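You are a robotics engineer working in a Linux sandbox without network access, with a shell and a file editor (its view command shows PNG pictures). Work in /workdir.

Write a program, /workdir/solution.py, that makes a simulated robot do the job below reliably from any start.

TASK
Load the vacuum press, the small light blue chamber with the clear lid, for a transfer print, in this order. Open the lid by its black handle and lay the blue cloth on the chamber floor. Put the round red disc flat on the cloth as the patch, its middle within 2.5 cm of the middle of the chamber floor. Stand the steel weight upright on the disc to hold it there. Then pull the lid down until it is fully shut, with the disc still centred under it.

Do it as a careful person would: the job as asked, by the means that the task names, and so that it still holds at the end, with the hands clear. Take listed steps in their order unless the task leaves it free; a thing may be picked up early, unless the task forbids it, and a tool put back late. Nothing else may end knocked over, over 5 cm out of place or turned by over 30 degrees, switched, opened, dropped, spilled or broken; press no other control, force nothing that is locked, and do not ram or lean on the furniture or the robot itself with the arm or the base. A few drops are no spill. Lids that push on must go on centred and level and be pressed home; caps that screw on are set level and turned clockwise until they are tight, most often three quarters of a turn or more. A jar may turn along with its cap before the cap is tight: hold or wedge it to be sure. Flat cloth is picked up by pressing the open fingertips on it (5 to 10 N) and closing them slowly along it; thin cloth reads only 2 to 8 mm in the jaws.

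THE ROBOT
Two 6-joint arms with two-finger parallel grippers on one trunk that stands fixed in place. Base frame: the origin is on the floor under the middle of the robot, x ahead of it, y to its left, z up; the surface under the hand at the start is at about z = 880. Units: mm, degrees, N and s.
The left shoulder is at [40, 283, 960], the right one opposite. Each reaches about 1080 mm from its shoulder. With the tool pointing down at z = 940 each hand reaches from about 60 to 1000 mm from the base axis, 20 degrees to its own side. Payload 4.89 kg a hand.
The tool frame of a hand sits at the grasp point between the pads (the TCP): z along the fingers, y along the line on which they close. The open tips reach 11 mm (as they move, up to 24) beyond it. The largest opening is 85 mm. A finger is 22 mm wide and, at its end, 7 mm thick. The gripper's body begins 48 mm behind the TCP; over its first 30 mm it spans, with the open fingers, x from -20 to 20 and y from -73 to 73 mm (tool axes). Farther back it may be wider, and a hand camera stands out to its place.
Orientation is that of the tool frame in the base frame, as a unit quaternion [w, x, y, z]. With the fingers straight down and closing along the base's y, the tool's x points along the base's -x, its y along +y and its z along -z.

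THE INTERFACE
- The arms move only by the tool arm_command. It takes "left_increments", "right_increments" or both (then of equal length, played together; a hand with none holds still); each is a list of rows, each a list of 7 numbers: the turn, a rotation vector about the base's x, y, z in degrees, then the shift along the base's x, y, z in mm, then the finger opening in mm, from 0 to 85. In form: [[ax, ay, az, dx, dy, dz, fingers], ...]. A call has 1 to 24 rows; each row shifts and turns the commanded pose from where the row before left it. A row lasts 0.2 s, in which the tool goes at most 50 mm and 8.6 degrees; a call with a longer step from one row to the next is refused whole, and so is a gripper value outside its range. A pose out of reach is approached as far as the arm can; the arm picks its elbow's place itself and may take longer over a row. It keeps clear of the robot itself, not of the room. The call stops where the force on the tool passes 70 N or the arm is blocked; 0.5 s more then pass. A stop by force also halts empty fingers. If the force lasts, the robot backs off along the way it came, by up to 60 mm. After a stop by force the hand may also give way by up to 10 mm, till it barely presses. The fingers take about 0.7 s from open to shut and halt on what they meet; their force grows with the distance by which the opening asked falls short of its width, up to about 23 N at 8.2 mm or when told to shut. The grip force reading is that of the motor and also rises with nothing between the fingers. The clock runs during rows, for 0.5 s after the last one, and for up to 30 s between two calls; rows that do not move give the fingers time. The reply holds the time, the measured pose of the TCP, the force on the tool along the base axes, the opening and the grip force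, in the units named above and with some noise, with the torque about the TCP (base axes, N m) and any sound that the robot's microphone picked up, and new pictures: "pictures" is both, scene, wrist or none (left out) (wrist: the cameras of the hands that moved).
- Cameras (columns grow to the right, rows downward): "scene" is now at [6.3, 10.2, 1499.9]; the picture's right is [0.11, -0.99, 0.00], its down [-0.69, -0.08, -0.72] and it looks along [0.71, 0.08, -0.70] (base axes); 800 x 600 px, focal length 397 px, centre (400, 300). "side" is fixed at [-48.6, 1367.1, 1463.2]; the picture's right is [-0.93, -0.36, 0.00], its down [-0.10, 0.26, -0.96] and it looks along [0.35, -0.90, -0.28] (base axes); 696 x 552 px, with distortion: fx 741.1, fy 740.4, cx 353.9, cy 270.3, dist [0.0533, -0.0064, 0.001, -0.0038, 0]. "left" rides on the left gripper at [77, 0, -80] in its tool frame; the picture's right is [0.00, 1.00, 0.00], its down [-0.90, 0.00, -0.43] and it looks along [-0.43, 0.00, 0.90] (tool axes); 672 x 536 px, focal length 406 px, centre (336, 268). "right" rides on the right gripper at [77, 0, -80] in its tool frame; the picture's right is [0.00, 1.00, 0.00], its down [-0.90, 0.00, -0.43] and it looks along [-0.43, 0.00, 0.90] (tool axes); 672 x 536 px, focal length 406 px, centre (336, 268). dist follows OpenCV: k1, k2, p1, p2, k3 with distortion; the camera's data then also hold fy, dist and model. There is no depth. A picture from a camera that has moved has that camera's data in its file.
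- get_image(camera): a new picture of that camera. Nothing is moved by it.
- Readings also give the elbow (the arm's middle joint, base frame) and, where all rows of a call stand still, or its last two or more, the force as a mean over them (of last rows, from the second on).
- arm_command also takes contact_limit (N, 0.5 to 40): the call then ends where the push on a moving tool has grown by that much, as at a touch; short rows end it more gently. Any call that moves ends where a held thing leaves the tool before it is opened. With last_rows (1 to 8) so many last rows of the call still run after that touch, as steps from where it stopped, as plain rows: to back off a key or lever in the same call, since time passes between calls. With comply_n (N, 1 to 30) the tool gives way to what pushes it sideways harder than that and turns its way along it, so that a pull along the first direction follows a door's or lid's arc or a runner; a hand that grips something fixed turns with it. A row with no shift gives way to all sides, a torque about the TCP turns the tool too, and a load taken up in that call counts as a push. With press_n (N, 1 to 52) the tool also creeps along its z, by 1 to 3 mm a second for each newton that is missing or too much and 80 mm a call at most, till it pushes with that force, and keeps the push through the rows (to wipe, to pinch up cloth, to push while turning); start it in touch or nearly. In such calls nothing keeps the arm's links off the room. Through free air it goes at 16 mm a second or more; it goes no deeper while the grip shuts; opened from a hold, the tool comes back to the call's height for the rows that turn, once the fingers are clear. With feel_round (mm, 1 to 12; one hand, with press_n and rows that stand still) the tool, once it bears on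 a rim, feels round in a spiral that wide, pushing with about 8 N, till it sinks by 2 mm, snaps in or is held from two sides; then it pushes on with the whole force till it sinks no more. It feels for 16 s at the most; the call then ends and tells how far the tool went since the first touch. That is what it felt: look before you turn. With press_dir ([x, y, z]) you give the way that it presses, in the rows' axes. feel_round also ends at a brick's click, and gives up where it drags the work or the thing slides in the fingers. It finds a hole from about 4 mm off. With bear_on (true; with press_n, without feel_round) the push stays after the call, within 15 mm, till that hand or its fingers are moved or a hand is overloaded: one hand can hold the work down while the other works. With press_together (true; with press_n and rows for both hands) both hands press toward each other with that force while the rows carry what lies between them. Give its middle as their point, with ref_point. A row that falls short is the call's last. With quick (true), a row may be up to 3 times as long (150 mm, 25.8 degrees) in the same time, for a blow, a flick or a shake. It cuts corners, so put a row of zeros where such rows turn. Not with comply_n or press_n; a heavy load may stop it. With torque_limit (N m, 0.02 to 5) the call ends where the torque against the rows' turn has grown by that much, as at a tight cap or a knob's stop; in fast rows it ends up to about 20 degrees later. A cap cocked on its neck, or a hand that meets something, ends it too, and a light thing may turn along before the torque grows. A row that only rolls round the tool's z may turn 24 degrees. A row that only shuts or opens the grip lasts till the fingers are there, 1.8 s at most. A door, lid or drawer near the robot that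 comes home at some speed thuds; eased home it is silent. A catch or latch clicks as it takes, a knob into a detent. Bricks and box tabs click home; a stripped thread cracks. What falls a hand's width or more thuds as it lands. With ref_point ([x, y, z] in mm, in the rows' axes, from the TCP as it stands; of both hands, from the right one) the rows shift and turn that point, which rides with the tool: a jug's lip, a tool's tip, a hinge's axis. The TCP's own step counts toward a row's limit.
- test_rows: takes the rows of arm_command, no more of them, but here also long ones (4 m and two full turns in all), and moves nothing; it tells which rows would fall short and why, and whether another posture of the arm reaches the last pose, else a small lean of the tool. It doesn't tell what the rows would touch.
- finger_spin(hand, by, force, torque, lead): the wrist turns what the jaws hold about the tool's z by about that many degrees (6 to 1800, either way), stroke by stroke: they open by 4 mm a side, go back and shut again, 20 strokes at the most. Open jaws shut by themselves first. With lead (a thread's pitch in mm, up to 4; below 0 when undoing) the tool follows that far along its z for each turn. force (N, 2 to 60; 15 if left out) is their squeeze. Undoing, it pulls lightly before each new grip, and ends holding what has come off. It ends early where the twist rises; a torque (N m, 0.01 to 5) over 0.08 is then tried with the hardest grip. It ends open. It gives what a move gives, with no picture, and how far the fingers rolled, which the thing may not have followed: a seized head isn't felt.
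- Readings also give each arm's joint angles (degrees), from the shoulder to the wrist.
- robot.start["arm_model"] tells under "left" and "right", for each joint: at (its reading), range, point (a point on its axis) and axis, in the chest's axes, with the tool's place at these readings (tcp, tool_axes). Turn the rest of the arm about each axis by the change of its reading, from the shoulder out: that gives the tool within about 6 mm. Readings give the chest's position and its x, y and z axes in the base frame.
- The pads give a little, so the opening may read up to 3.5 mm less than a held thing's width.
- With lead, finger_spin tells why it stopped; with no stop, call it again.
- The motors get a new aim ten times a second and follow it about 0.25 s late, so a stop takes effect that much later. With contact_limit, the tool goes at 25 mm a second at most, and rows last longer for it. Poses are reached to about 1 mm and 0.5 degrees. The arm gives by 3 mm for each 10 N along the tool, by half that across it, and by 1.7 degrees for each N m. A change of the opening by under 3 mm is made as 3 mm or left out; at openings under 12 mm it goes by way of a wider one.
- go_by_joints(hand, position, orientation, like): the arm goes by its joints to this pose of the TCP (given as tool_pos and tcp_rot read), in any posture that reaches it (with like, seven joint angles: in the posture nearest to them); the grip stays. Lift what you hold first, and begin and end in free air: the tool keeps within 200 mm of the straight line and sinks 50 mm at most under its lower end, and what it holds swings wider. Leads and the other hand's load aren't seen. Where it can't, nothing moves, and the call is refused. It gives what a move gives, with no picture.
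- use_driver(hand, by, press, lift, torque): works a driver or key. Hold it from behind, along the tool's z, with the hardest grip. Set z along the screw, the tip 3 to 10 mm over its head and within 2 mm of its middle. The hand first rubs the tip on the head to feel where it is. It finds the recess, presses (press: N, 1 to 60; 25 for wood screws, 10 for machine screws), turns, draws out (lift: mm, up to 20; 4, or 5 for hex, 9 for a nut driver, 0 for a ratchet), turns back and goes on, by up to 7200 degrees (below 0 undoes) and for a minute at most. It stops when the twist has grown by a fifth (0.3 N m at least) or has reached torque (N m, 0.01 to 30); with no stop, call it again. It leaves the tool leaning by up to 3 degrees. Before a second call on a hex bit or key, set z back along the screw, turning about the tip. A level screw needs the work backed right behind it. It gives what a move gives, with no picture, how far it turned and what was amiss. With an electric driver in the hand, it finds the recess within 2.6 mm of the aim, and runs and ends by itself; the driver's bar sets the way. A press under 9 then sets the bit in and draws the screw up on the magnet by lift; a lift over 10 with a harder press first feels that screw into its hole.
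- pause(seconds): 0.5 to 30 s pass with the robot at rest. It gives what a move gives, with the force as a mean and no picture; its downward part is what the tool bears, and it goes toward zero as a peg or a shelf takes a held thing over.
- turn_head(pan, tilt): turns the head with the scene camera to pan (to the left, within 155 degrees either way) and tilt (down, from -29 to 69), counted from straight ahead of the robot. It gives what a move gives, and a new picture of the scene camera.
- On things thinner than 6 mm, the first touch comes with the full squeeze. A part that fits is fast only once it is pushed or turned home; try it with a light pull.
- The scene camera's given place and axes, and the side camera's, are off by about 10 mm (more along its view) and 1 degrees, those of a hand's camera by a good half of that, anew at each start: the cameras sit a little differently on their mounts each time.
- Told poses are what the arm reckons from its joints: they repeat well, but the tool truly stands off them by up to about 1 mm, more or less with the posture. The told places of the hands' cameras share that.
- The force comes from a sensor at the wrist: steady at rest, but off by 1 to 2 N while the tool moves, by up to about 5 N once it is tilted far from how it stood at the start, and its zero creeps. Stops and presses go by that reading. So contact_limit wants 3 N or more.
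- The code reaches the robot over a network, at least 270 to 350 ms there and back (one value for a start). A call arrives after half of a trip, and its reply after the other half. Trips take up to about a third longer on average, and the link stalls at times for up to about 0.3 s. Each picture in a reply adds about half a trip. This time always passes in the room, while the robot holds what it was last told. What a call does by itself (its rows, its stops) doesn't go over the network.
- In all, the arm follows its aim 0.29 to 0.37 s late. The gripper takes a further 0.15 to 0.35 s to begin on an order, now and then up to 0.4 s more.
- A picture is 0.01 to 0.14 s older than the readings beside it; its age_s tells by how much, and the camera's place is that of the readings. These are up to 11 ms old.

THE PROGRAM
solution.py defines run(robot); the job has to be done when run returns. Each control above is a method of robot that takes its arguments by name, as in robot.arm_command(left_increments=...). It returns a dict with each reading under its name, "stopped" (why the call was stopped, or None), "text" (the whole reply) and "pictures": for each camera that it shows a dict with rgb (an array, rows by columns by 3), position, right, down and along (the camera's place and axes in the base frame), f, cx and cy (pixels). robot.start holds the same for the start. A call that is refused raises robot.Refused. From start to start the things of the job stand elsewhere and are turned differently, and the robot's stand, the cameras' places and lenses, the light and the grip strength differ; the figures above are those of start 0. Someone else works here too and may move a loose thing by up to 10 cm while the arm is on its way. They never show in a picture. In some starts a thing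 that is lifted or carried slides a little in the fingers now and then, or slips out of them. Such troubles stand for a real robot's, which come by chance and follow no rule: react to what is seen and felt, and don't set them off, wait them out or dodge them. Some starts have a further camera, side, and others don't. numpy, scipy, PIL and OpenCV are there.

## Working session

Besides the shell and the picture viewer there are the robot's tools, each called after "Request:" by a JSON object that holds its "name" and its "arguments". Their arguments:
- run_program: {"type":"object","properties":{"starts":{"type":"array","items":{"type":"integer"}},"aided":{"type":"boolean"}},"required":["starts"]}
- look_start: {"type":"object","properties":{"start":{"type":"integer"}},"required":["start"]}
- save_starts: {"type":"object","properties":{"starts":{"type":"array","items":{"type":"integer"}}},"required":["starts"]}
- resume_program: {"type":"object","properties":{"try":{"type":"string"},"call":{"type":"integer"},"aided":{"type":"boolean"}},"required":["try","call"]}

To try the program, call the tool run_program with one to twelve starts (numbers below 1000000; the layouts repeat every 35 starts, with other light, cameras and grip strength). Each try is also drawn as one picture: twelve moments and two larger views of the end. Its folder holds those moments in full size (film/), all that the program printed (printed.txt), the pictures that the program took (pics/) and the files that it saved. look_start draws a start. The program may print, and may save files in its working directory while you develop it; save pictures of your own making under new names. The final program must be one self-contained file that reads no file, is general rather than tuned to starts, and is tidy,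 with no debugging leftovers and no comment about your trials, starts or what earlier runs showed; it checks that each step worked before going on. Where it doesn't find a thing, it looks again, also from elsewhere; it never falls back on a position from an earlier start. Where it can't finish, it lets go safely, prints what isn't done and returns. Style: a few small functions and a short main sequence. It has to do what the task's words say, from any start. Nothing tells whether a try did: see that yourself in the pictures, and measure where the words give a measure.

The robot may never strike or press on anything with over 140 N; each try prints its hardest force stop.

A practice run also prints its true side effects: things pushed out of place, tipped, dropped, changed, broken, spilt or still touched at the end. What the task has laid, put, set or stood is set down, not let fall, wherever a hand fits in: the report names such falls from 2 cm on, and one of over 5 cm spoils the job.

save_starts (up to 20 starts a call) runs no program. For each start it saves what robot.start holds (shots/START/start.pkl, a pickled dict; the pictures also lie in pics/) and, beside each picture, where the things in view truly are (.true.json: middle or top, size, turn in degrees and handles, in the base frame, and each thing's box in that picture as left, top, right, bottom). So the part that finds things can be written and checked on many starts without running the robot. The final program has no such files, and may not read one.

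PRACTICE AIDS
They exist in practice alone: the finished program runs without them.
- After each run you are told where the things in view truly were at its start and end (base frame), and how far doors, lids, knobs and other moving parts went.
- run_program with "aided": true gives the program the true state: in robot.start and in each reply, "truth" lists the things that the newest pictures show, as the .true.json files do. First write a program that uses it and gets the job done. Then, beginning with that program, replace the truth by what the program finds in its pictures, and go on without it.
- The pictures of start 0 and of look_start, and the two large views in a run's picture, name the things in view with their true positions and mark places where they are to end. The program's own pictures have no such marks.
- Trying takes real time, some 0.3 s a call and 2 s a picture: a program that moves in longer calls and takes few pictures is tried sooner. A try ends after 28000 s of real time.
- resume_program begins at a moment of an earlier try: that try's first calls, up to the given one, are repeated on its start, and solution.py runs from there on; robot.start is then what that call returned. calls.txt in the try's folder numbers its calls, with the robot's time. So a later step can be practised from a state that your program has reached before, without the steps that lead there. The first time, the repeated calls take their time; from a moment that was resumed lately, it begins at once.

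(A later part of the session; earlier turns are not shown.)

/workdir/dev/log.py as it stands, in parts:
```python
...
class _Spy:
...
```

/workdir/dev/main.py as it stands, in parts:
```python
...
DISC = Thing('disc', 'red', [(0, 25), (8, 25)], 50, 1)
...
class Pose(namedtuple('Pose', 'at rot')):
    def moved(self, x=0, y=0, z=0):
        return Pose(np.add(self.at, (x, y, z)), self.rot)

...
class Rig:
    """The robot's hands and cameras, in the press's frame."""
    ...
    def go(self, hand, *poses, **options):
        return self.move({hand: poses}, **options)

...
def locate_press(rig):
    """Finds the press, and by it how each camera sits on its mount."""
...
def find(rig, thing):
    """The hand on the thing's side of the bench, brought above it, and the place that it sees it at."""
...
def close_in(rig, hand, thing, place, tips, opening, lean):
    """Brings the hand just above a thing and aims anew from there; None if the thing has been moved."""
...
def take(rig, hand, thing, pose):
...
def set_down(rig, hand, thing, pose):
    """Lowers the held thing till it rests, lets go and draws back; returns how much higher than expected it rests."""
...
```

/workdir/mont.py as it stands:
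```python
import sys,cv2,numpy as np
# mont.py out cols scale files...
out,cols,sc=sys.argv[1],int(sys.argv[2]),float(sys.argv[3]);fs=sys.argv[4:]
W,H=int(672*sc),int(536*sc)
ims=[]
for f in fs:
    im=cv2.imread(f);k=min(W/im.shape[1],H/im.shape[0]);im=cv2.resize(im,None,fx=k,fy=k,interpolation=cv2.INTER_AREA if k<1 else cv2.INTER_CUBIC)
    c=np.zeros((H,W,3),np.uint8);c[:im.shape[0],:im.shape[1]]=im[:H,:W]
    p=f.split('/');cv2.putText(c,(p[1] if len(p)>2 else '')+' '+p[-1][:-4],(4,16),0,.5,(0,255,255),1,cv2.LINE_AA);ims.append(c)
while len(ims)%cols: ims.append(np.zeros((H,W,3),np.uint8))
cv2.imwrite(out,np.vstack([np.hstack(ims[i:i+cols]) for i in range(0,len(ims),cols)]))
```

View /workdir/v/a.png

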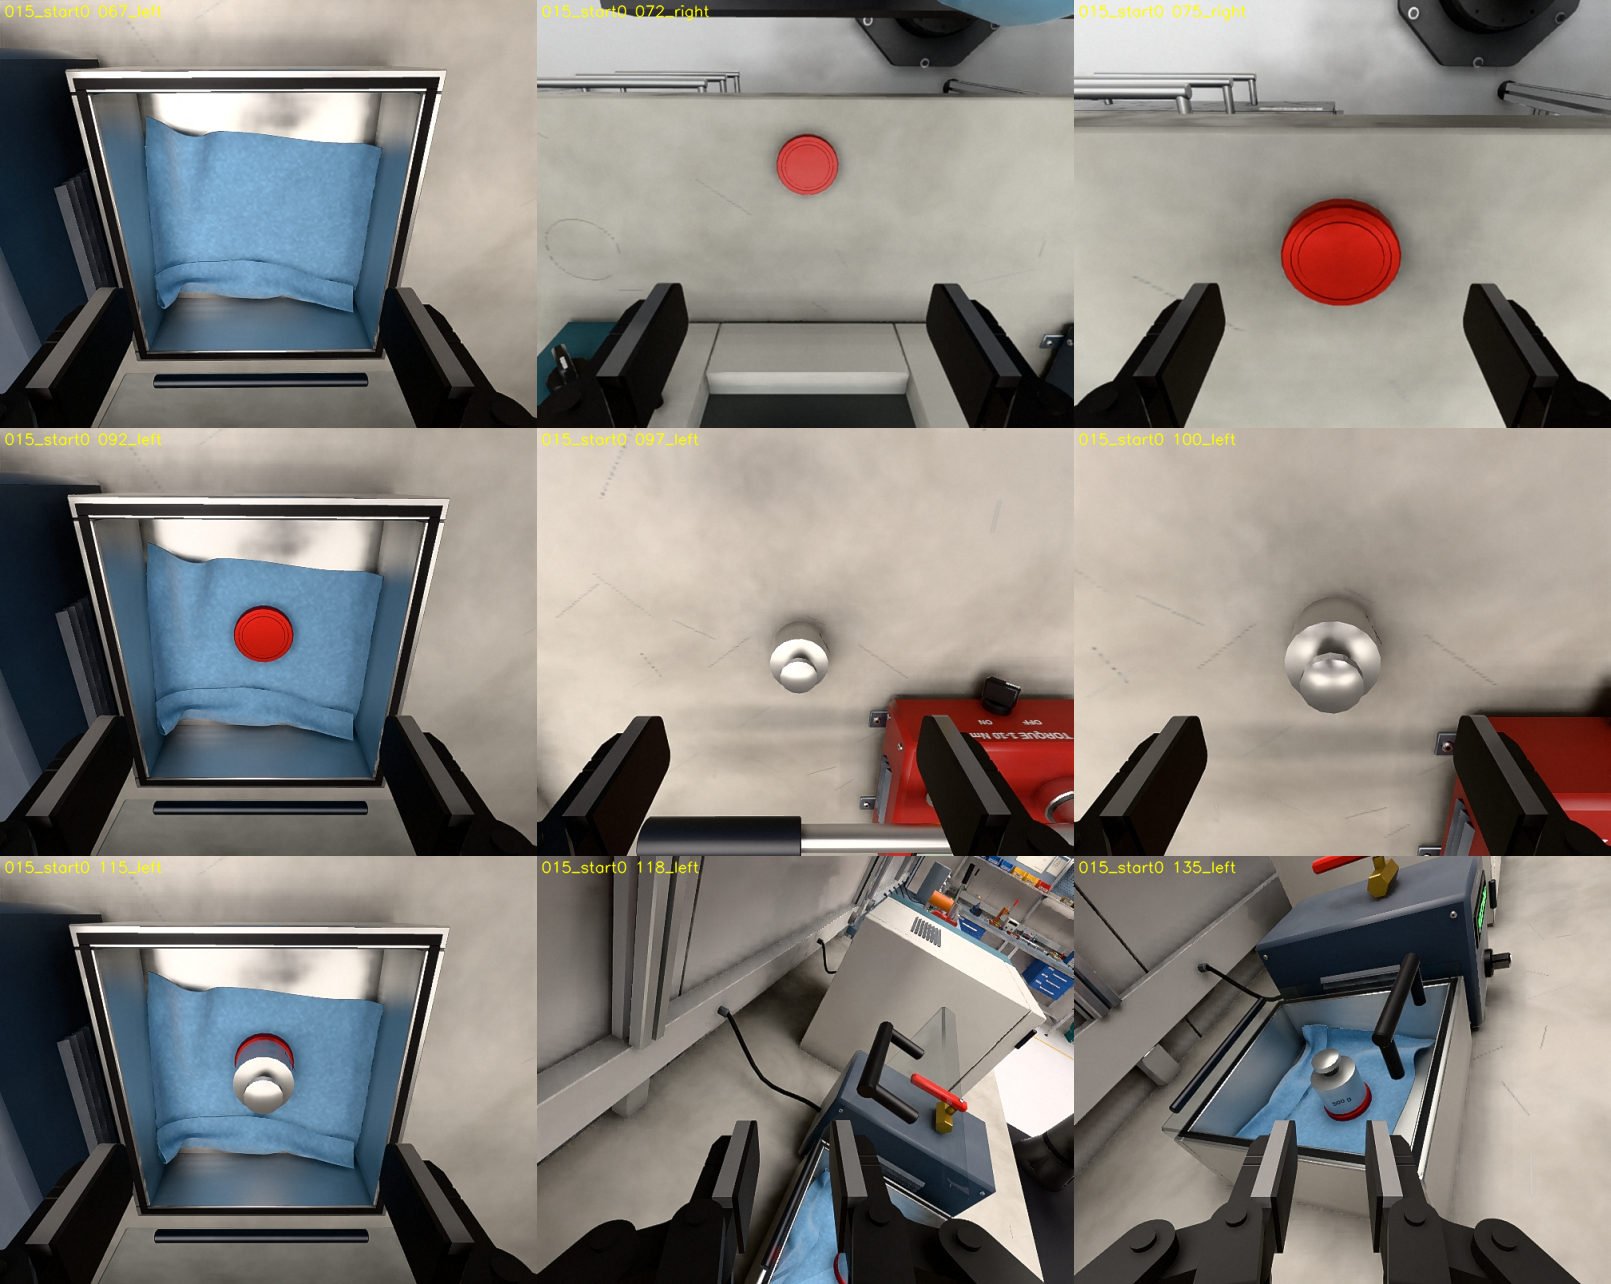

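Request:
{"name": "run_program", "arguments": {"starts": [4,9,1,28,2,3], "aided": true}}

```text
start 4: the program ran to its end; ended at 59 s after 20 calls; force stops 1, the hardest at 98 N; side effects: vacuum lid is still touched; picture: runs/016_start4/film.png
truly, at the start (base frame, mm): vacuum chamber lid middle [666.0, 158.0, 975.0], turned to -0.0 degrees (shut 0.0, open 100.0); lens cloth middle [437.0, 162.0, 881.0], its own corners [[544.0, 66.0, 884.0], [536.0, 263.0, 881.0], [337.0, 255.0, 881.0], [346.0, 59.0, 882.0]], 100% lying open; vacuum chamber floor top [668.0, 158.0, 900.0], turned -90.0 degrees; metal disc middle [563.0, -135.0, 884.0], turned 11.0 degrees; test weight middle [558.0, 577.0, 908.0], turned 80.0 degrees; vent valve middle [668.0, -30.0, 1072.0], turned to 0.0 degrees (shut 0.0, open 90.0); curing oven door middle [562.0, -370.0, 1032.0], turned to 0.0 degrees (shut 0.0, open 115.0)
truly, at the end (base frame, mm): vacuum chamber lid middle [666.0, 158.0, 975.0], turned to -0.0 degrees (shut 0.0, open 100.0); lens cloth middle [437.0, 162.0, 881.0], its own corners [[544.0, 66.0, 884.0], [536.0, 263.0, 881.0], [337.0, 255.0, 881.0], [346.0, 59.0, 882.0]], 100% lying open; vacuum chamber floor top [668.0, 158.0, 900.0], turned -90.0 degrees; metal disc middle [563.0, -135.0, 884.0], turned 11.0 degrees; test weight middle [558.0, 577.0, 908.0], turned 80.0 degrees; vacuum pump switch middle [537.0, -30.0, 925.0], turned to 0.0 degrees (shut 0.0, open 90.0); vent valve middle [668.0, -30.0, 1072.0], turned to 0.0 degrees (shut 0.0, open 90.0); curing oven door middle [562.0, -370.0, 1032.0], turned to 0.0 degrees (shut 0.0, open 115.0); torque arm middle [618.0, 600.0, 986.0], turned to -0.0 degrees (shut 0.0, open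 25.0); oven temperature dial middle [537.0, -570.0, 1050.0], turned to 0.0 degrees (shut 0.0, open 120.0)
truly, parts that move: vacuum chamber lid turns from 0 (shut) to 100 (open) degrees: -0 at the start, -0 to -0 on the way, -0 at the end; vent valve turns from 0 (shut) to 90 (open) degrees: 0 at the start, 0 to 0 on the way, 0 at the end; curing oven door turns from 0 (shut) to 115 (open) degrees: 0 at the start, 0 to 0 on the way, 0 at the end; torque arm turns from 0 (shut) to 25 (open) degrees: -0 at the start, -0 to -0 on the way, -0 at the end; vacuum pump switch turns from 0 (shut) to 90 (open) degrees: 0 at the start, 0 to 0 on the way, 0 at the end; torque checker zero button slides from 0 (shut) to 4 (open) mm: -0 at the start, -0 to -0 on the way, -0 at the end; torque checker power switch turns from 0 (shut) to 90 (open) degrees: -0 at the start, -0 to -0 on the way, -0 at the end; oven temperature dial turns from 0 (shut) to 120 (open) degrees: 0 at the start, 0 to 0 on the way, 0 at the end
0.6] F[-0.3  0.   0.6] w85.2/0.0 J[  9  18  75  93  90 -79]   
  #9 img left lid -0.0 C[-238.7    8.6  -19. ] [[-134, -90, -16], [-137, 107, -19], [-337, 104, -19], [-332, -92, -18]] top-16.0 o1.0 F[-7.9 -0.7  0. ] D[-119.6 -291.3  -16. ] t0 W[-108.2  420.7    8. ] t0
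  #10 t27 l n24 [-26.4 -25.3 203.9] F[-0.5  0.4  0.3] w85.2/0.0 J[14 21 70 91 90 92]   
  #11 t29 l n2 [-20.6 -29.5 200.5] F[-0.3  0.4  0.2] w85.2/0.1 J[ 14  22  70  92  90 106]   
  #12 img left lid -0.0 C[-238.7    8.6  -19. ] [[-134, -90, -16], [-137, 107, -19], [-337, 104, -19], [-332, -92, -18]] top-16.0 o1.0 F[-7.9 -0.7  0. ] D[-119.6 -291.3  -16. ] t0 W[-108.2  420.7    8. ] t0
     see_press  (array([-4.4, -0.5,  0. ]), np.float64(-1.185036640540833)) 
     see_press  (array([ -0.7,   0.5, -21.3]), np.float64(-2.138352484528375e-05)) 
     see_press  (array([-8.7, -5.3, -0.9]), np.float64(-1.5800300855689298)) 
     see_press  (array([-6.3,  5.4, -1.1]), np.float64(-1.4145896114034606)) 
     [668.4 158.8 900. ] [0.  0.  0.3] {'right': array([ 0.5, -2.8, -1.3]), 'scene': array([ -1.2,  -9.2, -20.3]), 'left': array([ 1.2, -4.3, -3.3])}
== open_lid
  #13 t32 r n6 [-229.3 -400.1  400. ] F[ 0.3 -0.3 -0.5] w85.2/0.0 J[ 6 -8 74 66 90  6]   
  #14 t39 l n24 [-139.4  160.   300.6] F[-0.1 -0.1 -0.1] w26.1/0.1 J[-9 -3 84 77 81  1]   
  #15 t43 l n19 [-105.1  146.9  147.3] F[0.7 0.8 1.9] w26.1/0.0 J[-32  -3 131 110  16  50]   
  #16 img left lid -0.0 C[-231.3    4.3  -19. ] [[-125, -92, -16], [-132, 105, -19], [-331, 98, -19], [-323, -98, -18]] top-16.0 o1.0 F[-0.4 -0.8  0. ] D[-106.7 -293.3  -16. ] t0 W[-108.4  418.7    8. ] t0
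     see_lid  None {'score': 0.34}
  #17 t50 l n24 [-139.4  160.3  299.9] F[0.1 0.1 0.1] w26.1/0.1 J[-8 -2 82 75 83  2]   
  #18 t55 l n21 [  1.5 146.7 283.4] F[1.5 0.8 0.7] w26.1/0.1 J[-25   6 100  92  18  78]   
  #19 img left lid -0.0 C[-231.3    4.3  -19. ] [[-125, -92, -16], [-132, 105, -19], [-331, 98, -19], [-323, -98, -18]] top-16.0 o1.0 F[-0.4 -0.8  0. ] D[-106.7 -293.3  -16. ] t0 W[-108.4  418.7    8. ] t0
     see_lid  -4.0 {'score': 0.66}
  #20 t59 l n15 [-106.1   54.6  134.5] F[-4.5 -2.9  7. ] w26.7/0.1 J[-20   3 129 123  16  55]  stopped in row 15 (left hand): the force on the tool passed its limit at 98 N (the readings are from after the stop); the commanded pose is now the measured one 
open_lid: stopped in row 15 (left hand): the force on the tool passed its limit at 98 N (the readings are from after the stop); the commanded pose is now the measured one

start 9: the program ran to its end; ended at 338 s after 143 calls; force stops 0; side effects: none; picture: runs/016_start9/film.png
truly, at the start (base frame, mm): vacuum chamber lid middle [566.0, 157.0, 975.0], turned to -0.0 degrees (shut 0.0, open 100.0); lens cloth middle [337.0, 162.0, 881.0], its own corners [[444.0, 65.0, 884.0], [436.0, 263.0, 881.0], [237.0, 255.0, 881.0], [246.0, 59.0, 882.0]], 100% lying open; vacuum chamber floor top [568.0, 157.0, 900.0], turned -90.0 degrees; metal disc middle [397.0, 7.0, 884.0], turned 17.0 degrees; test weight middle [462.0, 370.0, 908.0], turned 28.0 degrees; vent valve middle [568.0, -30.0, 1072.0], turned to 0.0 degrees (shut 0.0, open 90.0); vacuum pump switch middle [437.0, -30.0, 925.0], turned to 0.0 degrees (shut 0.0, open 90.0); curing oven door middle [461.0, -370.0, 1032.0], turned to 0.0 degrees (shut 0.0, open 115.0); parts bin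 middle [788.0, 310.0, 1500.0], turned -90.0 degrees
truly, at the end (base frame, mm): vacuum chamber lid middle [566.0, 157.0, 975.0], turned to -0.0 degrees (shut 0.0, open 100.0); lens cloth middle [601.0, 148.0, 906.0], its own corners [[497.0, 73.0, 901.0], [518.0, 247.0, 912.0], [641.0, 235.0, 906.0], [628.0, 69.0, 939.0]], 72% lying open; vacuum chamber floor top [568.0, 157.0, 900.0], turned -90.0 degrees; metal disc middle [566.0, 157.0, 904.0], turned 17.0 degrees; test weight middle [567.0, 156.0, 936.0], turned 10.0 degrees; curing oven door middle [461.0, -370.0, 1032.0], turned to 0.0 degrees (shut 0.0, open 115.0); vent valve middle [568.0, -30.0, 1072.0], turned to 0.0 degrees (shut 0.0, open 90.0); torque arm middle [518.0, 599.0, 986.0], turned to -0.0 degrees (shut 0.0, open 25.0); oven temperature dial middle [437.0, -570.0, 1050.0], turned to 0.0 degrees (shut 0.0, open 120.0); vacuum pump switch middle [437.0, -30.0, 925.0], turned to 0.0 degrees (shut 0.0, open 90.0)
truly, parts that move: vacuum chamber lid turns from 0 (shut) to 100 (open) degrees: -0 at the start, -0 to 84 on the way, -0 at the end; vent valve turns from 0 (shut) to 90 (open) degrees: 0 at the start, 0 to 0 on the way, 0 at the end; vacuum pump switch turns from 0 (shut) to 90 (open) degrees: 0 at the start, 0 to 0 on the way, 0 at the end; curing oven door turns from 0 (shut) to 115 (open) degrees: 0 at the start, 0 to 0 on the way, 0 at the end; torque arm turns from 0 (shut) to 25 (open) degrees: -0 at the start, -0 to -0 on the way, -0 at the end; oven temperature dial turns from 0 (shut) to 120 (open) degrees: 0 at the start, 0 to 0 on the way, 0 at the end; torque checker zero button slides from 0 (shut) to 4 (open) mm: -0 at the start, -0 to -0 on the way, -0 at the end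; torque checker power switch turns from 0 (shut) to 90 (open) degrees: -0 at the start, -0 to -0 on the way, -0 at the end
] [[-72, -85, 1], [-51, 89, 12], [72, 77, 6], [59, -89, 39]] top43.0 o0.72 F[-0.8 -1.   0. ] D[-2.8 -1.   4. ] t0 W[-1.8 -2.  36. ] t0
     see_round weight [-2. -3.  2.] {'score': 0.6}
     {'raised': np.float64(0.14999999999997726)}
== shut_lid
  #124 t296 l n24 [-139.9  160.5  300.3] F[-1.6 -1.5  1.3] w26.5/0.1 J[-27  -8  92  46  59  24]   
  #125 t301 l n17 [150.  147.2 311.8] F[-6.3  0.8 -0.1] w26.5/0.0 J[-23  16  81  69  18  84]   
  #126 img left lid 84.0 C[ 32.2 -10.    6. ] [[-72, -85, 1], [-51, 89, 12], [72, 77, 6], [59, -89, 39]] top43.0 o0.72 F[-0.8 -1.   0. ] D[-2.8 -1.   4. ] t0 W[-1.8 -2.  36. ] t0
     see_lid  84.5 {'score': 0.72}
  #127 t304 l n8 [148.8  -2.2 310.3] F[-4.9 -0.8 -0.2] w26.5/0.0 J[-9 26 65 53 20 73]   
  #128 t306 l n4 [130.2  -2.1 286. ] F[-3.8 -2.   1.2] w26.5/0.0 J[-8 32 55 38 28 76]   
  #129 t308 l n1 [130.1  -2.3 286. ] F[-4.  -1.8  1.7] w11.6/20.0 J[-8 32 55 38 28 77]   
  #130 t313 l n24 [-74.1  -2.2 164.3] F[-8.6  3.3  1.4] w11.9/20.2 J[-14  -7 130 113  21  54]   
  #131 t315 l n3 [-84.5  -2.1 134.4] F[-8.7  2.3  1.4] w11.9/19.7 J[-14  -6 137 126  20  50]   
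  #132 t317 l n3 [-86.2  -2.1 127.2] F[-10.5   3.3   0.6] w11.9/20.1 J[-15  -5 138 129  19  50]   
  #133 t318 l n1 [-86.8  -2.2 124.7] F[-14.7   8.6   0.5] w11.9/19.3 J[-15  -4 139 130  19  49]   
  #134 t319 l n2 [-87.5  -2.1 121.3] F[-15.1   9.7   1. ] w11.9/19.7 J[-15  -4 140 132  19  49]   
  #135 t320 l n1 [-87.5  -2.3 120.3] F[-15.8  13.8   8.6] w11.9/19.9 J[-15  -4 140 134  18  50]   
  #136 t322 l n2 [-86.6  -2.7 119.4] F[-14.8  12.   18.5] w11.9/19.7 J[-15  -3 140 135  18  49]   
     held_lid_angle  -0.35049012926465617 
     held_lid_angle  -0.35049012926465617 
  #137 t323 l n1 [-86.6  -2.9 119.6] F[-10.2   9.1  14.4] w11.9/19.3 J[-15  -4 140 135  19  51]   
  #138 t325 l n1 [-86.6  -2.9 119.5] F[-5.   0.7  0.3] w25.5/0.2 J[-15  -4 140 135  19  51]   
  #139 t327 l n5 [-104.6   -5.2  142.9] F[-6.   0.3 -0.4] w25.5/0.0 J[-15  -8 135 105  18  47]   
  #140 t330 l n7 [-105.9  147.5  147.3] F[-6.8  1.  -0.7] w25.5/0.0 J[-43 -19 136  72  22  21]   
  #141 img left lid -0.0 C[ 32.2 -10.    6. ] [[-72, -85, 1], [-51, 89, 12], [72, 77, 6], [59, -89, 39]] top43.0 o0.72 F[-0.8 -1.   0. ] D[-2.8 -1.   4. ] t0 W[-1.8 -2.  36. ] t0
     see_lid  -0.25 {'score': 0.38}
  #142 t336 l n24 [-211.5  196.   359.4] F[ 0.  -0.7 -0.5] w85.3/0.2 J[-14 -26  92  66  90 -14]   
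  #143 t338 l n4 [-229.8  219.6  399.7] F[ 0.2  0.5 -0.5] w85.3/0.1 J[-20 -26  86  59  90 -20]

start 1: the program ran to its end; ended at 70 s after 26 calls; force stops 0; side effects: none; picture: runs/016_start1/film.png
truly, at the start (base frame, mm): vacuum chamber lid middle [566.0, 208.0, 975.0], turned to -0.0 degrees (shut 0.0, open 100.0); lens cloth middle [337.0, 212.0, 881.0], its own corners [[444.0, 116.0, 884.0], [436.0, 313.0, 881.0], [237.0, 305.0, 881.0], [246.0, 109.0, 882.0]], 100% lying open; vacuum chamber floor top [568.0, 208.0, 900.0], turned -90.0 degrees; metal disc middle [355.0, -112.0, 884.0], turned 165.0 degrees; test weight middle [252.0, 655.0, 908.0], turned 61.0 degrees; vent valve middle [568.0, 20.0, 1072.0], turned to 0.0 degrees (shut 0.0, open 90.0); curing oven door middle [462.0, -320.0, 1032.0], turned to 0.0 degrees (shut 0.0, open 115.0); vacuum pump switch middle [437.0, 20.0, 925.0], turned to 0.0 degrees (shut 0.0, open 90.0); parts bin middle [788.0, 360.0, 1500.0], turned -90.0 degrees; torque arm middle [518.0, 649.0, 986.0], turned to -0.0 degrees (shut 0.0, open 25.0)
truly, at the end (base frame, mm): vacuum chamber lid middle [566.0, 208.0, 975.0], turned to -0.0 degrees (shut 0.0, open 100.0); lens cloth middle [337.0, 212.0, 881.0], its own corners [[444.0, 116.0, 884.0], [436.0, 313.0, 881.0], [237.0, 305.0, 881.0], [246.0, 109.0, 882.0]], 100% lying open; vacuum chamber floor top [568.0, 208.0, 900.0], turned -90.0 degrees; metal disc middle [355.0, -112.0, 884.0], turned 165.0 degrees; test weight middle [252.0, 655.0, 908.0], turned 61.0 degrees; torque arm middle [518.0, 649.0, 986.0], turned to -0.0 degrees (shut 0.0, open 25.0); curing oven door middle [462.0, -320.0, 1032.0], turned to 0.0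 degrees (shut 0.0, open 115.0); vent valve middle [568.0, 20.0, 1072.0], turned to 0.0 degrees (shut 0.0, open 90.0); vacuum pump switch middle [437.0, 20.0, 925.0], turned to 0.0 degrees (shut 0.0, open 90.0); torque checker zero button middle [518.0, 715.0, 955.0], slid to -0.0 (shut 0.0, open 4.0); oven temperature dial middle [437.0, -520.0, 1050.0], turned to 0.0 degrees (shut 0.0, open 120.0)
truly, parts that move: vacuum chamber lid turns from 0 (shut) to 100 (open) degrees: -0 at the start, -0 to -0 on the way, -0 at the end; vent valve turns from 0 (shut) to 90 (open) degrees: 0 at the start, 0 to 0 on the way, 0 at the end; curing oven door turns from 0 (shut) to 115 (open) degrees: 0 at the start, 0 to 0 on the way, 0 at the end; vacuum pump switch turns from 0 (shut) to 90 (open) degrees: 0 at the start, 0 to 0 on the way, 0 at the end; torque arm turns from 0 (shut) to 25 (open) degrees: -0 at the start, -0 to -0 on the way, -0 at the end; oven temperature dial turns from 0 (shut) to 120 (open) degrees: 0 at the start, 0 to 0 on the way, 0 at the end; torque checker zero button slides from 0 (shut) to 4 (open) mm: -0 at the start, -0 to -0 on the way, -0 at the end; torque checker power switch turns from 0 (shut) to 90 (open) degrees: -0 at the start, -0 to -0 on the way, -0 at the end
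85.1/0.0 J[10  4 92 95 90 87]   
  #11 t29 l n2 [-20.2 -31.3 200.8] F[-0.2  0.  -0.3] w85.1/0.2 J[ 11   5  91  96  90 102]   
  #12 img left lid -0.0 C[-234.1   -6.1  -19. ] [[-128, -103, -16], [-134, 94, -19], [-333, 88, -19], [-326, -108, -18]] top-16.0 o1.0 F[ -3.1 -12.4   0. ] D[-219.3 -330.2  -16. ] t0 W[-314.7  437.8    8. ] t0
     see_press  (array([ 0. , -6.1, -4.3]), np.float64(-1.3190740186609247)) 
     see_press  (array([ -1.9,  -0.6, -10.4]), np.float64(-3.1864663876296945e-06)) 
     see_press  (array([ 0.3, -3.3,  3.3]), np.float64(-1.3425788150738671e-05)) 
     see_press  (array([ -4.9, -22.4,   3.3]), np.float64(-1.5021002537998502e-07)) 
     [568.8 207.6 900. ] [0.  0.  0.2] {'right': array([-6.8, -0.3, -4.9]), 'scene': array([ 11.7,  -4.5, -10. ]), 'left': array([-2.6,  7.2,  7.1])}
== open_lid
  #13 t33 r n5 [-229.9 -400.1  400.1] F[-0.4 -0.1 -0.2] w85.1/0.1 J[ 17 -16  80  64  90  16]   
  #14 t39 l n24 [-139.2  160.8  299.8] F[ 0.1  0.1 -0.4] w25.6/0.0 J[-22 -17  95  69  78  -8]   
  #15 t44 l n18 [-105.   147.9  147. ] F[0.4 2.2 1.8] w25.6/0.0 J[-50 -15 132  63  27  10]   
  #16 img left lid -0.0 C[-231.8    5.4  -19. ] [[-125, -91, -16], [-132, 106, -19], [-331, 99, -19], [-323, -97, -18]] top-16.0 o1.0 F[-0.8  0.5  0. ] D[-215.2 -318.7  -16. ] t0 W[-315.   448.8    8. ] t0
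     see_lid  None {'score': 0.31}
  #17 t50 l n24 [-140.3  160.4  300.2] F[ 0.3  0.  -0.8] w25.6/0.0 J[-17 -17  94  72  84  -7]   
  #18 t56 l n21 [  0.3 147.3 282.2] F[0.  1.3 1.8] w25.6/0.1 J[-37  -4 103  57  23  48]   
  #19 img left lid -0.0 C[-231.8    5.4  -19. ] [[-125, -91, -16], [-132, 106, -19], [-331, 99, -19], [-323, -97, -18]] top-16.0 o1.0 F[-0.8  0.5  0. ] D[-215.2 -318.7  -16. ] t0 W[-315.   448.8    8. ] t0
     see_lid  16.0 {'score': 0.43}
  #20 t60 l n12 [-80.3  -2.3 204.4] F[0.5 0.4 1.9] w25.6/0.2 J[-22  -9 120  70  22  33]   
  #21 t62 l n5 [-68.7  -3.2 174. ] F[0.4 0.2 2.3] w25.6/0.1 J[-20  -8 124  90  24  38]   
  #22 t63 l n1 [-68.8  -3.1 174.1] F[0.6 0.5 2.3] w0.0/28.6 J[-20  -8 124  90  24  38]   
     held_lid_angle  15.887158423449314 
  #23 t64 l n1 [-68.8  -3.1 174.1] F[0.7 0.3 1.8] w0.0/28.9 J[-20  -8 124  90  24  38]   
  #24 t66 l n1 [-67.8  -2.9 174.1] F[1.  0.8 1.1] w25.9/0.1 J[-20  -8 124  90  24  38]   
  #25 t68 l n5 [-80.3  -2.3 204.5] F[1.2 1.1 1.3] w25.9/0.0 J[-22  -9 120  70  22  34]   
  #26 t70 l n6 [-80.6 147.2 203.5] F[1.1 1.4 1.8] w25.9/0.1 J[-46 -14 122  58  26  23]   
open_lid: the handle is not in the fingers

start 28: the program ran to its end; ended at 164 s after 63 calls; force stops 0; side effects: none; picture: runs/016_start28/film.png
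truly, at the start (base frame, mm): vacuum chamber lid middle [566.0, 158.0, 975.0], turned to -0.0 degrees (shut 0.0, open 100.0); lens cloth middle [337.0, 162.0, 881.0], its own corners [[444.0, 66.0, 884.0], [436.0, 263.0, 881.0], [237.0, 255.0, 881.0], [246.0, 59.0, 882.0]], 100% lying open; vacuum chamber floor top [568.0, 158.0, 900.0], turned -90.0 degrees; metal disc middle [361.0, -279.0, 884.0], turned -88.0 degrees; test weight middle [437.0, 585.0, 908.0], turned 141.0 degrees; vent valve middle [568.0, -30.0, 1072.0], turned to 0.0 degrees (shut 0.0, open 90.0); curing oven door middle [462.0, -370.0, 1032.0], turned to 0.0 degrees (shut 0.0, open 115.0); vacuum pump switch middle [437.0, -30.0, 925.0], turned to 0.0 degrees (shut 0.0, open 90.0)
truly, at the end (base frame, mm): vacuum chamber lid middle [663.0, 158.0, 1096.0], turned to 84.3 degrees (shut 0.0, open 100.0); lens cloth middle [601.0, 148.0, 906.0], its own corners [[498.0, 72.0, 901.0], [519.0, 247.0, 910.0], [640.0, 236.0, 906.0], [626.0, 70.0, 939.0]], 71% lying open; vacuum chamber floor top [568.0, 158.0, 900.0], turned -90.0 degrees; metal disc middle [355.0, 140.0, 884.0], turned -77.0 degrees; test weight middle [437.0, 585.0, 908.0], turned 141.0 degrees; vacuum pump switch middle [437.0, -30.0, 925.0], turned to 0.0 degrees (shut 0.0, open 90.0); vent valve middle [568.0, -30.0, 1072.0], turned to 0.0 degrees (shut 0.0, open 90.0); torque arm middle [518.0, 599.0, 986.0], turned to -0.0 degrees (shut 0.0, open 25.0)
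truly, parts that move: vacuum chamber lid turns from 0 (shut) to 100 (open) degrees: -0 at the start, -0 to 84.3 on the way, 84.3 at the end; vent valve turns from 0 (shut) to 90 (open) degrees: 0 at the start, 0 to 0 on the way, 0 at the end; curing oven door turns from 0 (shut) to 115 (open) degrees: 0 at the start, 0 to 0 on the way, 0 at the end; vacuum pump switch turns from 0 (shut) to 90 (open) degrees: 0 at the start, 0 to 0 on the way, 0 at the end; torque arm turns from 0 (shut) to 25 (open) degrees: -0 at the start, -0 to -0 on the way, -0 at the end; oven temperature dial turns from 0 (shut) to 120 (open) degrees: 0 at the start, 0 to 0 on the way, 0 at the end; torque checker zero button slides from 0 (shut) to 4 (open) mm: -0 at the start, -0 to -0 on the way, -0 at the end; torque checker power switch turns from 0 (shut) to 90 (open) degrees: -0 at the start, -0 to -0 on the way, -0 at the end
7 t128 r n17 [-229.4 -399.4  400.4] F[-0.5 -0.2  0.3] w85.2/0.1 J[ 10 -19  82  62  90  10]   
  #48 t134 l n24 [-186.     0.9  178.7] F[-0.3  0.5  0.7] w85.2/0.0 J[ 20 -13 111  97  90  20]   
  #49 t136 l n5 [-39.2   0.4 179.4] F[0.3 0.1 0.1] w85.2/0.1 J[14  5 94 99 90 14]   
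  #50 img left lid 84.3 C[ 31.4 -12.5   6. ] [[-72, -88, 1], [-51, 87, 10], [70, 76, 6], [56, -90, 39]] top41.0 o0.71 F[-1.6 -2.5  0. ] D[-208.8 -439.3  -16. ] t0 W[-132.3  424.6    8. ] t0
     {'middle': np.float64(1.0)}
== lay_disc
  #51 t141 l n17 [-229.9  220.5  400.3] F[-0.4  0.5  0.5] w85.2/0.0 J[-20 -26  86  59  90 -20]   
  #53 img scene lid 84.3 C[ 31.4 -12.5   6. ] [[-72, -88, 1], [-51, 87, 10], [70, 76, 6], [56, -90, 39]] top41.0 o0.71 F[-1.6 -2.5  0. ] D[-208.8 -439.3  -16. ] t0 W[-132.3  424.6    8. ] t0
     see_round disc [-208. -436.  -20.] {'score': 0.86}
  #54 t147 r n12 [-208.1 -435.9  159.3] F[-1.2  0.   0.6] w85.2/0.1 J[  2 -26 122  96  90   2]   
  #55 img right lid 84.3 C[ 31.4 -12.5   6. ] [[-72, -88, 1], [-51, 87, 10], [70, 76, 6], [56, -90, 39]] top41.0 o0.71 F[-1.6 -2.5  0. ] D[-208.8 -439.3  -16. ] t0 W[-132.3  424.6    8. ] t0
     see_round disc [-206. -436.  -20.] {'score': 0.91}
     reach (72, 0) [-206.  -436.    -0.8] [-100.    0.   -0.] 28
     reach (50, 0) [-206.  -436.     2.2] [-100.    0.   -0.] 28
  #56 t150 r n7 [-205.8 -436.   132.3] F[-0.8  0.3  0.2] w85.2/0.0 J[  2 -24 125 100  90   2]   
  #57 t152 r n3 [-206.1 -435.9   22.7] F[-0.2 -0.1  0.5] w85.2/0.1 J[  2 -18 138 121  90   2]   
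  #58 img right lid 84.3 C[ 31.4 -12.5   6. ] [[-72, -88, 1], [-51, 87, 10], [70, 76, 6], [56, -90, 39]] top41.0 o0.71 F[-1.6 -2.5  0. ] D[-208.8 -439.3  -16. ] t0 W[-132.3  424.6    8. ] t0
     see_round disc [-207. -436.  -20.] {'score': 0.84}
  #59 t154 r n1 [-207.1 -436.2   17.9] F[-0.1  0.   0.3] w72.4/0.1 J[  2 -17 139 122  90   2]   
  #60 t156 r n4 [-207.  -435.5    2.3] F[-0.4  0.1  0.3] w72.4/0.0 J[  2 -16 141 126  90   2] {'contact_limit': 6}  
  #61 t158 r n1 [-207.1 -435.4    2.5] F[-0.7  0.1  0.2] w50.1/34.7 J[  2 -16 141 125  90   2]   
  #62 t160 r n2 [-207.  -435.9   32.1] F[-0.2  0.7 -0.5] w50.1/34.8 J[  2 -19 137 119  90   2]   
  #63 t164 r n24 [-177.9    0.8  110.6] F[-0.7  0.3  0. ] w19.2/1.6 J[ 49  24  80 104  90  49]  stopped in row 17 (right hand): the held thing left the tool; the commanded pose is now the measured one 
lay_disc: stopped in row 17 (right hand): the held thing left the tool; the commanded pose is now the measured one

start 2: the program ran to its end; ended at 183 s after 72 calls; force stops 0; side effects: none; picture: runs/016_start2/film.png
truly, at the start (base frame, mm): vacuum chamber lid middle [566.0, 157.0, 975.0], turned to -0.0 degrees (shut 0.0, open 100.0); lens cloth middle [337.0, 162.0, 881.0], its own corners [[444.0, 65.0, 884.0], [436.0, 263.0, 881.0], [237.0, 255.0, 881.0], [246.0, 59.0, 882.0]], 100% lying open; vacuum chamber floor top [568.0, 157.0, 900.0], turned -90.0 degrees; metal disc middle [359.0, -164.0, 884.0], turned -153.0 degrees; test weight middle [255.0, 368.0, 908.0], turned -174.0 degrees; vent valve middle [568.0, -30.0, 1072.0], turned to 0.0 degrees (shut 0.0, open 90.0); vacuum pump switch middle [437.0, -30.0, 925.0], turned to 0.0 degrees (shut 0.0, open 90.0); curing oven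 door middle [461.0, -370.0, 1032.0], turned to 0.0 degrees (shut 0.0, open 115.0)
truly, at the end (base frame, mm): vacuum chamber lid middle [663.0, 157.0, 1096.0], turned to 84.6 degrees (shut 0.0, open 100.0); lens cloth middle [598.0, 150.0, 906.0], its own corners [[494.0, 71.0, 901.0], [508.0, 247.0, 902.0], [644.0, 238.0, 903.0], [625.0, 71.0, 932.0]], 75% lying open; vacuum chamber floor top [568.0, 157.0, 900.0], turned -90.0 degrees; metal disc middle [409.0, 163.0, 884.0], turned -153.0 degrees; test weight middle [255.0, 368.0, 908.0], turned -174.0 degrees; vacuum pump switch middle [437.0, -30.0, 925.0], turned to 0.0 degrees (shut 0.0, open 90.0); vent valve middle [568.0, -30.0, 1072.0], turned to 0.0 degrees (shut 0.0, open 90.0); torque arm middle [518.0, 599.0, 986.0], turned to -0.0 degrees (shut 0.0, open 25.0)
truly, parts that move: vacuum chamber lid turns from 0 (shut) to 100 (open) degrees: -0 at the start, -0 to 84.6 on the way, 84.6 at the end; vent valve turns from 0 (shut) to 90 (open) degrees: 0 at the start, 0 to 0 on the way, 0 at the end; vacuum pump switch turns from 0 (shut) to 90 (open) degrees: 0 at the start, 0 to 0 on the way, 0 at the end; curing oven door turns from 0 (shut) to 115 (open) degrees: 0 at the start, 0 to 0 on the way, 0 at the end; torque arm turns from 0 (shut) to 25 (open) degrees: -0 at the start, -0 to -0 on the way, -0 at the end; oven temperature dial turns from 0 (shut) to 120 (open) degrees: 0 at the start, 0 to 0 on the way, 0 at the end; torque checker zero button slides from 0 (shut) to 4 (open) mm: -0 at the start, -0 to -0 on the way, -0 at the end; torque checker power switch turns from 0 (shut) to 90 (open) degrees: -0 at the start, -0 to -0 on the way, -0 at the end
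54 r n7 [-209.7 -322.1  132.6] F[ 0.  -0.3  0.1] w85.1/0.0 J[ 21 -15 119 104  90  20]   
  #57 t156 r n3 [-210.9 -321.8   21.3] F[ 0.1 -0.5 -0.6] w85.1/0.0 J[ 20  -7 131 124  90  20]   
  #58 img right lid 84.6 C[27.6 -8.1  6. ] [[-77, -87, 1], [-62, 89, 2], [74, 80, 3], [54, -87, 32]] top45.0 o0.75 F[-2.4 -1.1  0. ] D[-302.2 -276.1  -16. ] t0 W[-314.7  210.9    8. ] t0
     see_round disc [-266. -291.  -20.] {'score': 0.57}
  #59 t158 r n3 [-210.1 -321.7  132.7] F[-0.2 -0.3 -1.1] w85.1/0.2 J[ 21 -15 119 104  90  21]   
  #60 t161 r n12 [-229.9 -400.1  399.6] F[-0.8  0.1 -0.1] w85.1/0.0 J[  8 -20  82  62  90   8]   
  #62 img scene lid 84.6 C[27.6 -8.1  6. ] [[-77, -87, 1], [-62, 89, 2], [74, 80, 3], [54, -87, 32]] top45.0 o0.75 F[-2.4 -1.1  0. ] D[-302.2 -276.1  -16. ] t0 W[-314.7  210.9    8. ] t0
     see_round disc [-300. -284.  -20.] {'score': 0.82}
  #63 t166 r n11 [-300.3 -284.2  160.2] F[ 0.2 -0.8 -0.6] w85.1/0.1 J[ 32 -21 119  98  90  32]   
  #64 img right lid 84.6 C[27.6 -8.1  6. ] [[-77, -87, 1], [-62, 89, 2], [74, 80, 3], [54, -87, 32]] top45.0 o0.75 F[-2.4 -1.1  0. ] D[-302.2 -276.1  -16. ] t0 W[-314.7  210.9    8. ] t0
     see_round disc [-299. -277.  -20.] {'score': 0.89}
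     reach (72, 0) [-299.  -277.    -0.8] [-100.    0.   -0.] 109
     reach (50, 0) [-299.  -277.     2.2] [-100.    0.   -0.] 110
  #65 t169 r n5 [-298.9 -276.8  132.4] F[ 0.4 -0.6  0.2] w85.1/0.0 J[ 33 -19 122 102  90  33]   
  #66 t170 r n3 [-298.8 -277.3   22.4] F[ 0.2 -0.9 -0.6] w85.1/0.1 J[ 33 -12 135 123  90  33]   
  #67 img right lid 84.6 C[27.6 -8.1  6. ] [[-77, -87, 1], [-62, 89, 2], [74, 80, 3], [54, -87, 32]] top45.0 o0.75 F[-2.4 -1.1  0. ] D[-302.2 -276.1  -16. ] t0 W[-314.7  210.9    8. ] t0
     see_round disc [-297. -276.  -20.] {'score': 0.84}
  #68 t173 r n1 [-297.3 -275.7   18.4] F[-0.2 -0.4  0. ] w72.5/0.1 J[ 33 -11 135 124  90  33]   
  #69 t174 r n4 [-297.  -275.8    1.9] F[ 0.3 -0.1 -0.1] w72.5/0.0 J[ 33  -9 136 127  90  33] {'contact_limit': 6}  
  #70 t177 r n1 [-297.  -275.8    2.2] F[ 0.6 -0.7  0.5] w49.6/25.9 J[ 33  -9 136 127  90  33]   
  #71 t178 r n3 [-297.  -276.5   32.2] F[ 0.2 -0.3 -0.5] w49.6/25.4 J[ 33 -13 133 121  90  33]   
  #72 t182 r n21 [-99.6  -0.  110. ] F[ 0.3 -0.4 -0.1] w3.7/1.6 J[ 44  30  71 101  90  44]  stopped in row 16 (right hand): the held thing left the tool; the commanded pose is now the measured one 
lay_disc: stopped in row 16 (right hand): the held thing left the tool; the commanded pose is now the measured one

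start 3: the program ran to its end; ended at 168 s after 63 calls; force stops 0; side effects: none; picture: runs/016_start3/film.png
truly, at the start (base frame, mm): vacuum chamber lid middle [616.0, 207.0, 975.0], turned to -0.0 degrees (shut 0.0, open 100.0); lens cloth middle [387.0, 212.0, 881.0], its own corners [[494.0, 115.0, 884.0], [486.0, 313.0, 881.0], [287.0, 305.0, 881.0], [296.0, 109.0, 882.0]], 100% lying open; vacuum chamber floor top [618.0, 207.0, 900.0], turned -90.0 degrees; metal disc middle [313.0, -5.0, 884.0], turned 79.0 degrees; test weight middle [516.0, 369.0, 908.0], turned 126.0 degrees; vent valve middle [618.0, 20.0, 1072.0], turned to 0.0 degrees (shut 0.0, open 90.0); curing oven door middle [511.0, -320.0, 1032.0], turned to 0.0 degrees (shut 0.0, open 115.0); vacuum pump switch middle [487.0, 20.0, 925.0], turned to 0.0 degrees (shut 0.0, open 90.0)
truly, at the end (base frame, mm): vacuum chamber lid middle [712.0, 207.0, 1095.0], turned to 83.7 degrees (shut 0.0, open 100.0); lens cloth middle [645.0, 207.0, 904.0], its own corners [[540.0, 120.0, 901.0], [567.0, 297.0, 927.0], [689.0, 295.0, 911.0], [678.0, 118.0, 931.0]], 73% lying open; vacuum chamber floor top [618.0, 207.0, 900.0], turned -90.0 degrees; metal disc middle [395.0, 164.0, 884.0], turned 80.0 degrees; test weight middle [516.0, 369.0, 908.0], turned 126.0 degrees; vacuum pump switch middle [487.0, 20.0, 925.0], turned to 0.0 degrees (shut 0.0, open 90.0); vent valve middle [618.0, 20.0, 1072.0], turned to 0.0 degrees (shut 0.0, open 90.0); torque arm middle [568.0, 649.0, 986.0], turned to -0.0 degrees (shut 0.0, open 25.0)
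truly, parts that move: vacuum chamber lid turns from 0 (shut) to 100 (open) degrees: -0 at the start, -0 to 83.7 on the way, 83.7 at the end; vent valve turns from 0 (shut) to 90 (open) degrees: 0 at the start, 0 to 0 on the way, 0 at the end; curing oven door turns from 0 (shut) to 115 (open) degrees: 0 at the start, 0 to 0 on the way, 0 at the end; vacuum pump switch turns from 0 (shut) to 90 (open) degrees: 0 at the start, 0 to 0 on the way, 0 at the end; torque arm turns from 0 (shut) to 25 (open) degrees: -0 at the start, -0 to -0 on the way, -0 at the end; oven temperature dial turns from 0 (shut) to 120 (open) degrees: 0 at the start, 0 to 0 on the way, 0 at the end; torque checker zero button slides from 0 (shut) to 4 (open) mm: -0 at the start, -0 to -0 on the way, -0 at the end; torque checker power switch turns from 0 (shut) to 90 (open) degrees: -0 at the start, -0 to -0 on the way, -0 at the end
7  90 126]   
  #47 t134 r n17 [-229.4 -401.   399.7] F[-0.3  0.1  0. ] w85.1/0.0 J[ 15 -11  76  65  90  15]   
  #48 t140 l n24 [-186.3    0.4  179.8] F[0.1 0.3 0.7] w85.1/0.1 J[ 11 -11 109  98  90  11]   
  #49 t142 l n5 [-38.8  -0.1 179.5] F[ 0.2 -0.1 -0.1] w85.1/0.0 J[ 8  8 91 98 90  8]   
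  #50 img left lid 83.7 C[26.1  0.2  4. ] [[-79, -87, 1], [-52, 90, 27], [70, 88, 11], [59, -89, 31]] top31.0 o0.73 F[-0.9  0.1  0. ] D[-305.2 -212.8  -16. ] t0 W[-103.3  161.8    8. ] t0
     {'middle': np.float64(1.0)}
== lay_disc
  #51 t147 l n17 [-230.5  220.4  400.1] F[-0.4 -0.3  0. ] w85.1/0.0 J[-25 -20  82  62  90 -26]   
  #53 img scene lid 83.7 C[26.1  0.2  4. ] [[-79, -87, 1], [-52, 90, 27], [70, 88, 11], [59, -89, 31]] top31.0 o0.73 F[-0.9  0.1  0. ] D[-305.2 -212.8  -16. ] t0 W[-103.3  161.8    8. ] t0
     see_round disc [-306. -214.  -20.] {'score': 0.82}
  #54 t153 r n12 [-306.8 -214.3  160.3] F[ 0.1 -0.3 -0.2] w85.1/0.0 J[ 43  -2 105 102  90  43]   
  #55 img right lid 83.7 C[26.1  0.2  4. ] [[-79, -87, 1], [-52, 90, 27], [70, 88, 11], [59, -89, 31]] top31.0 o0.73 F[-0.9  0.1  0. ] D[-305.2 -212.8  -16. ] t0 W[-103.3  161.8    8. ] t0
     see_round disc [-304. -212.  -20.] {'score': 0.85}
     reach (72, 0) [-304.  -212.    -0.8] [-100.    0.   -0.] 102
     reach (50, 0) [-304.  -212.     2.2] [-100.    0.   -0.] 102
  #56 t156 r n5 [-303.7 -211.4  132. ] F[-0.1  0.   0.5] w85.1/0.1 J[ 42  -1 108 107  90  42]   
  #57 t157 r n3 [-303.9 -212.    22.4] F[0.2 0.3 0.4] w85.1/0.1 J[ 43   6 118 124  90  43]   
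  #58 img right lid 83.7 C[26.1  0.2  4. ] [[-79, -87, 1], [-52, 90, 27], [70, 88, 11], [59, -89, 31]] top31.0 o0.73 F[-0.9  0.1  0. ] D[-305.2 -212.8  -16. ] t0 W[-103.3  161.8    8. ] t0
     see_round disc [-304. -211.  -20.] {'score': 0.86}
  #59 t160 r n1 [-304.1 -211.    18.4] F[0.1 0.2 0.3] w72.0/0.0 J[ 43   6 118 124  90  43]   
  #60 t161 r n4 [-303.8 -211.     2.1] F[0.  0.2 0.4] w72.0/0.1 J[ 43   8 119 127  90  42] {'contact_limit': 6}  
  #61 t164 r n1 [-303.8 -211.     2.3] F[0.  0.1 0.4] w49.6/29.7 J[ 43   8 119 127  90  42]   
  #62 t165 r n2 [-304.1 -211.5   32.3] F[-0.1 -0.1 -0.8] w49.6/30.3 J[ 42   5 117 122  90  43]   
  #63 t168 r n19 [-198.2   -0.7  110. ] F[ 0.  -0.1 -0.1] w18.5/1.4 J[ 50  32  68 100  90  50]  stopped in row 11 (right hand): the held thing left the tool; the commanded pose is now the measured one 
lay_disc: stopped in row 11 (right hand): the held thing left the tool; the commanded pose is now the measured one
```

```bash
cd /workdir && cat > dev/t_disc.py <<'E'

def run(robot):
    robot = _Spy(robot); rig = Rig(robot); locate_press(rig)
    def rel(hand):
        r = robot._r.get_image(camera=hand)
        t = [t for t in r['truth'] if t['name'] == 'metal disc']
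        if t: print('   REL', rig.axes.inv().apply(np.array(t[0]['centre']) - rig.origin) - rig.pose(hand).at, t[0]['tilt'], rig.reading[hand + '_width'])
    for n in range(3):
        try:
            hand, place = find(rig, DISC)
            pose = close_in(rig, hand, DISC, place, np.array([0, 0, 1]), 50, 0)
            if not pose: continue
            take(rig, hand, DISC, pose); rel(hand)
            p = pose.moved(x=-260 - pose.at[0])
            for q in (pose.moved(z=30), p.moved(z=50), p.moved(z=80), p.moved(z=110), p.moved(z=110, y=-100), p.moved(z=110), p.moved(z=110, y=-100), p.moved(z=110)):
                rig.go(hand, q, step=30); rel(hand)
            print('SET', set_down(rig, hand, DISC, p))
        except Trouble as t: print('TROUBLE', t)
E
cat dev/main.py dev/log.py dev/t_disc.py > solution.py; python mont.py v/a.png 4 0.6 runs/016_start4/pics/02*_left.png runs/016_start1/pics/02*_left.png; ls runs/016_start4/pics runs/016_start1/pics | grep left.png
```

```text
000_left.png
012_left.png
016_left.png
021_left.png
026_left.png
000_left.png
012_left.png
016_left.png
021_left.png
027_left.png
```

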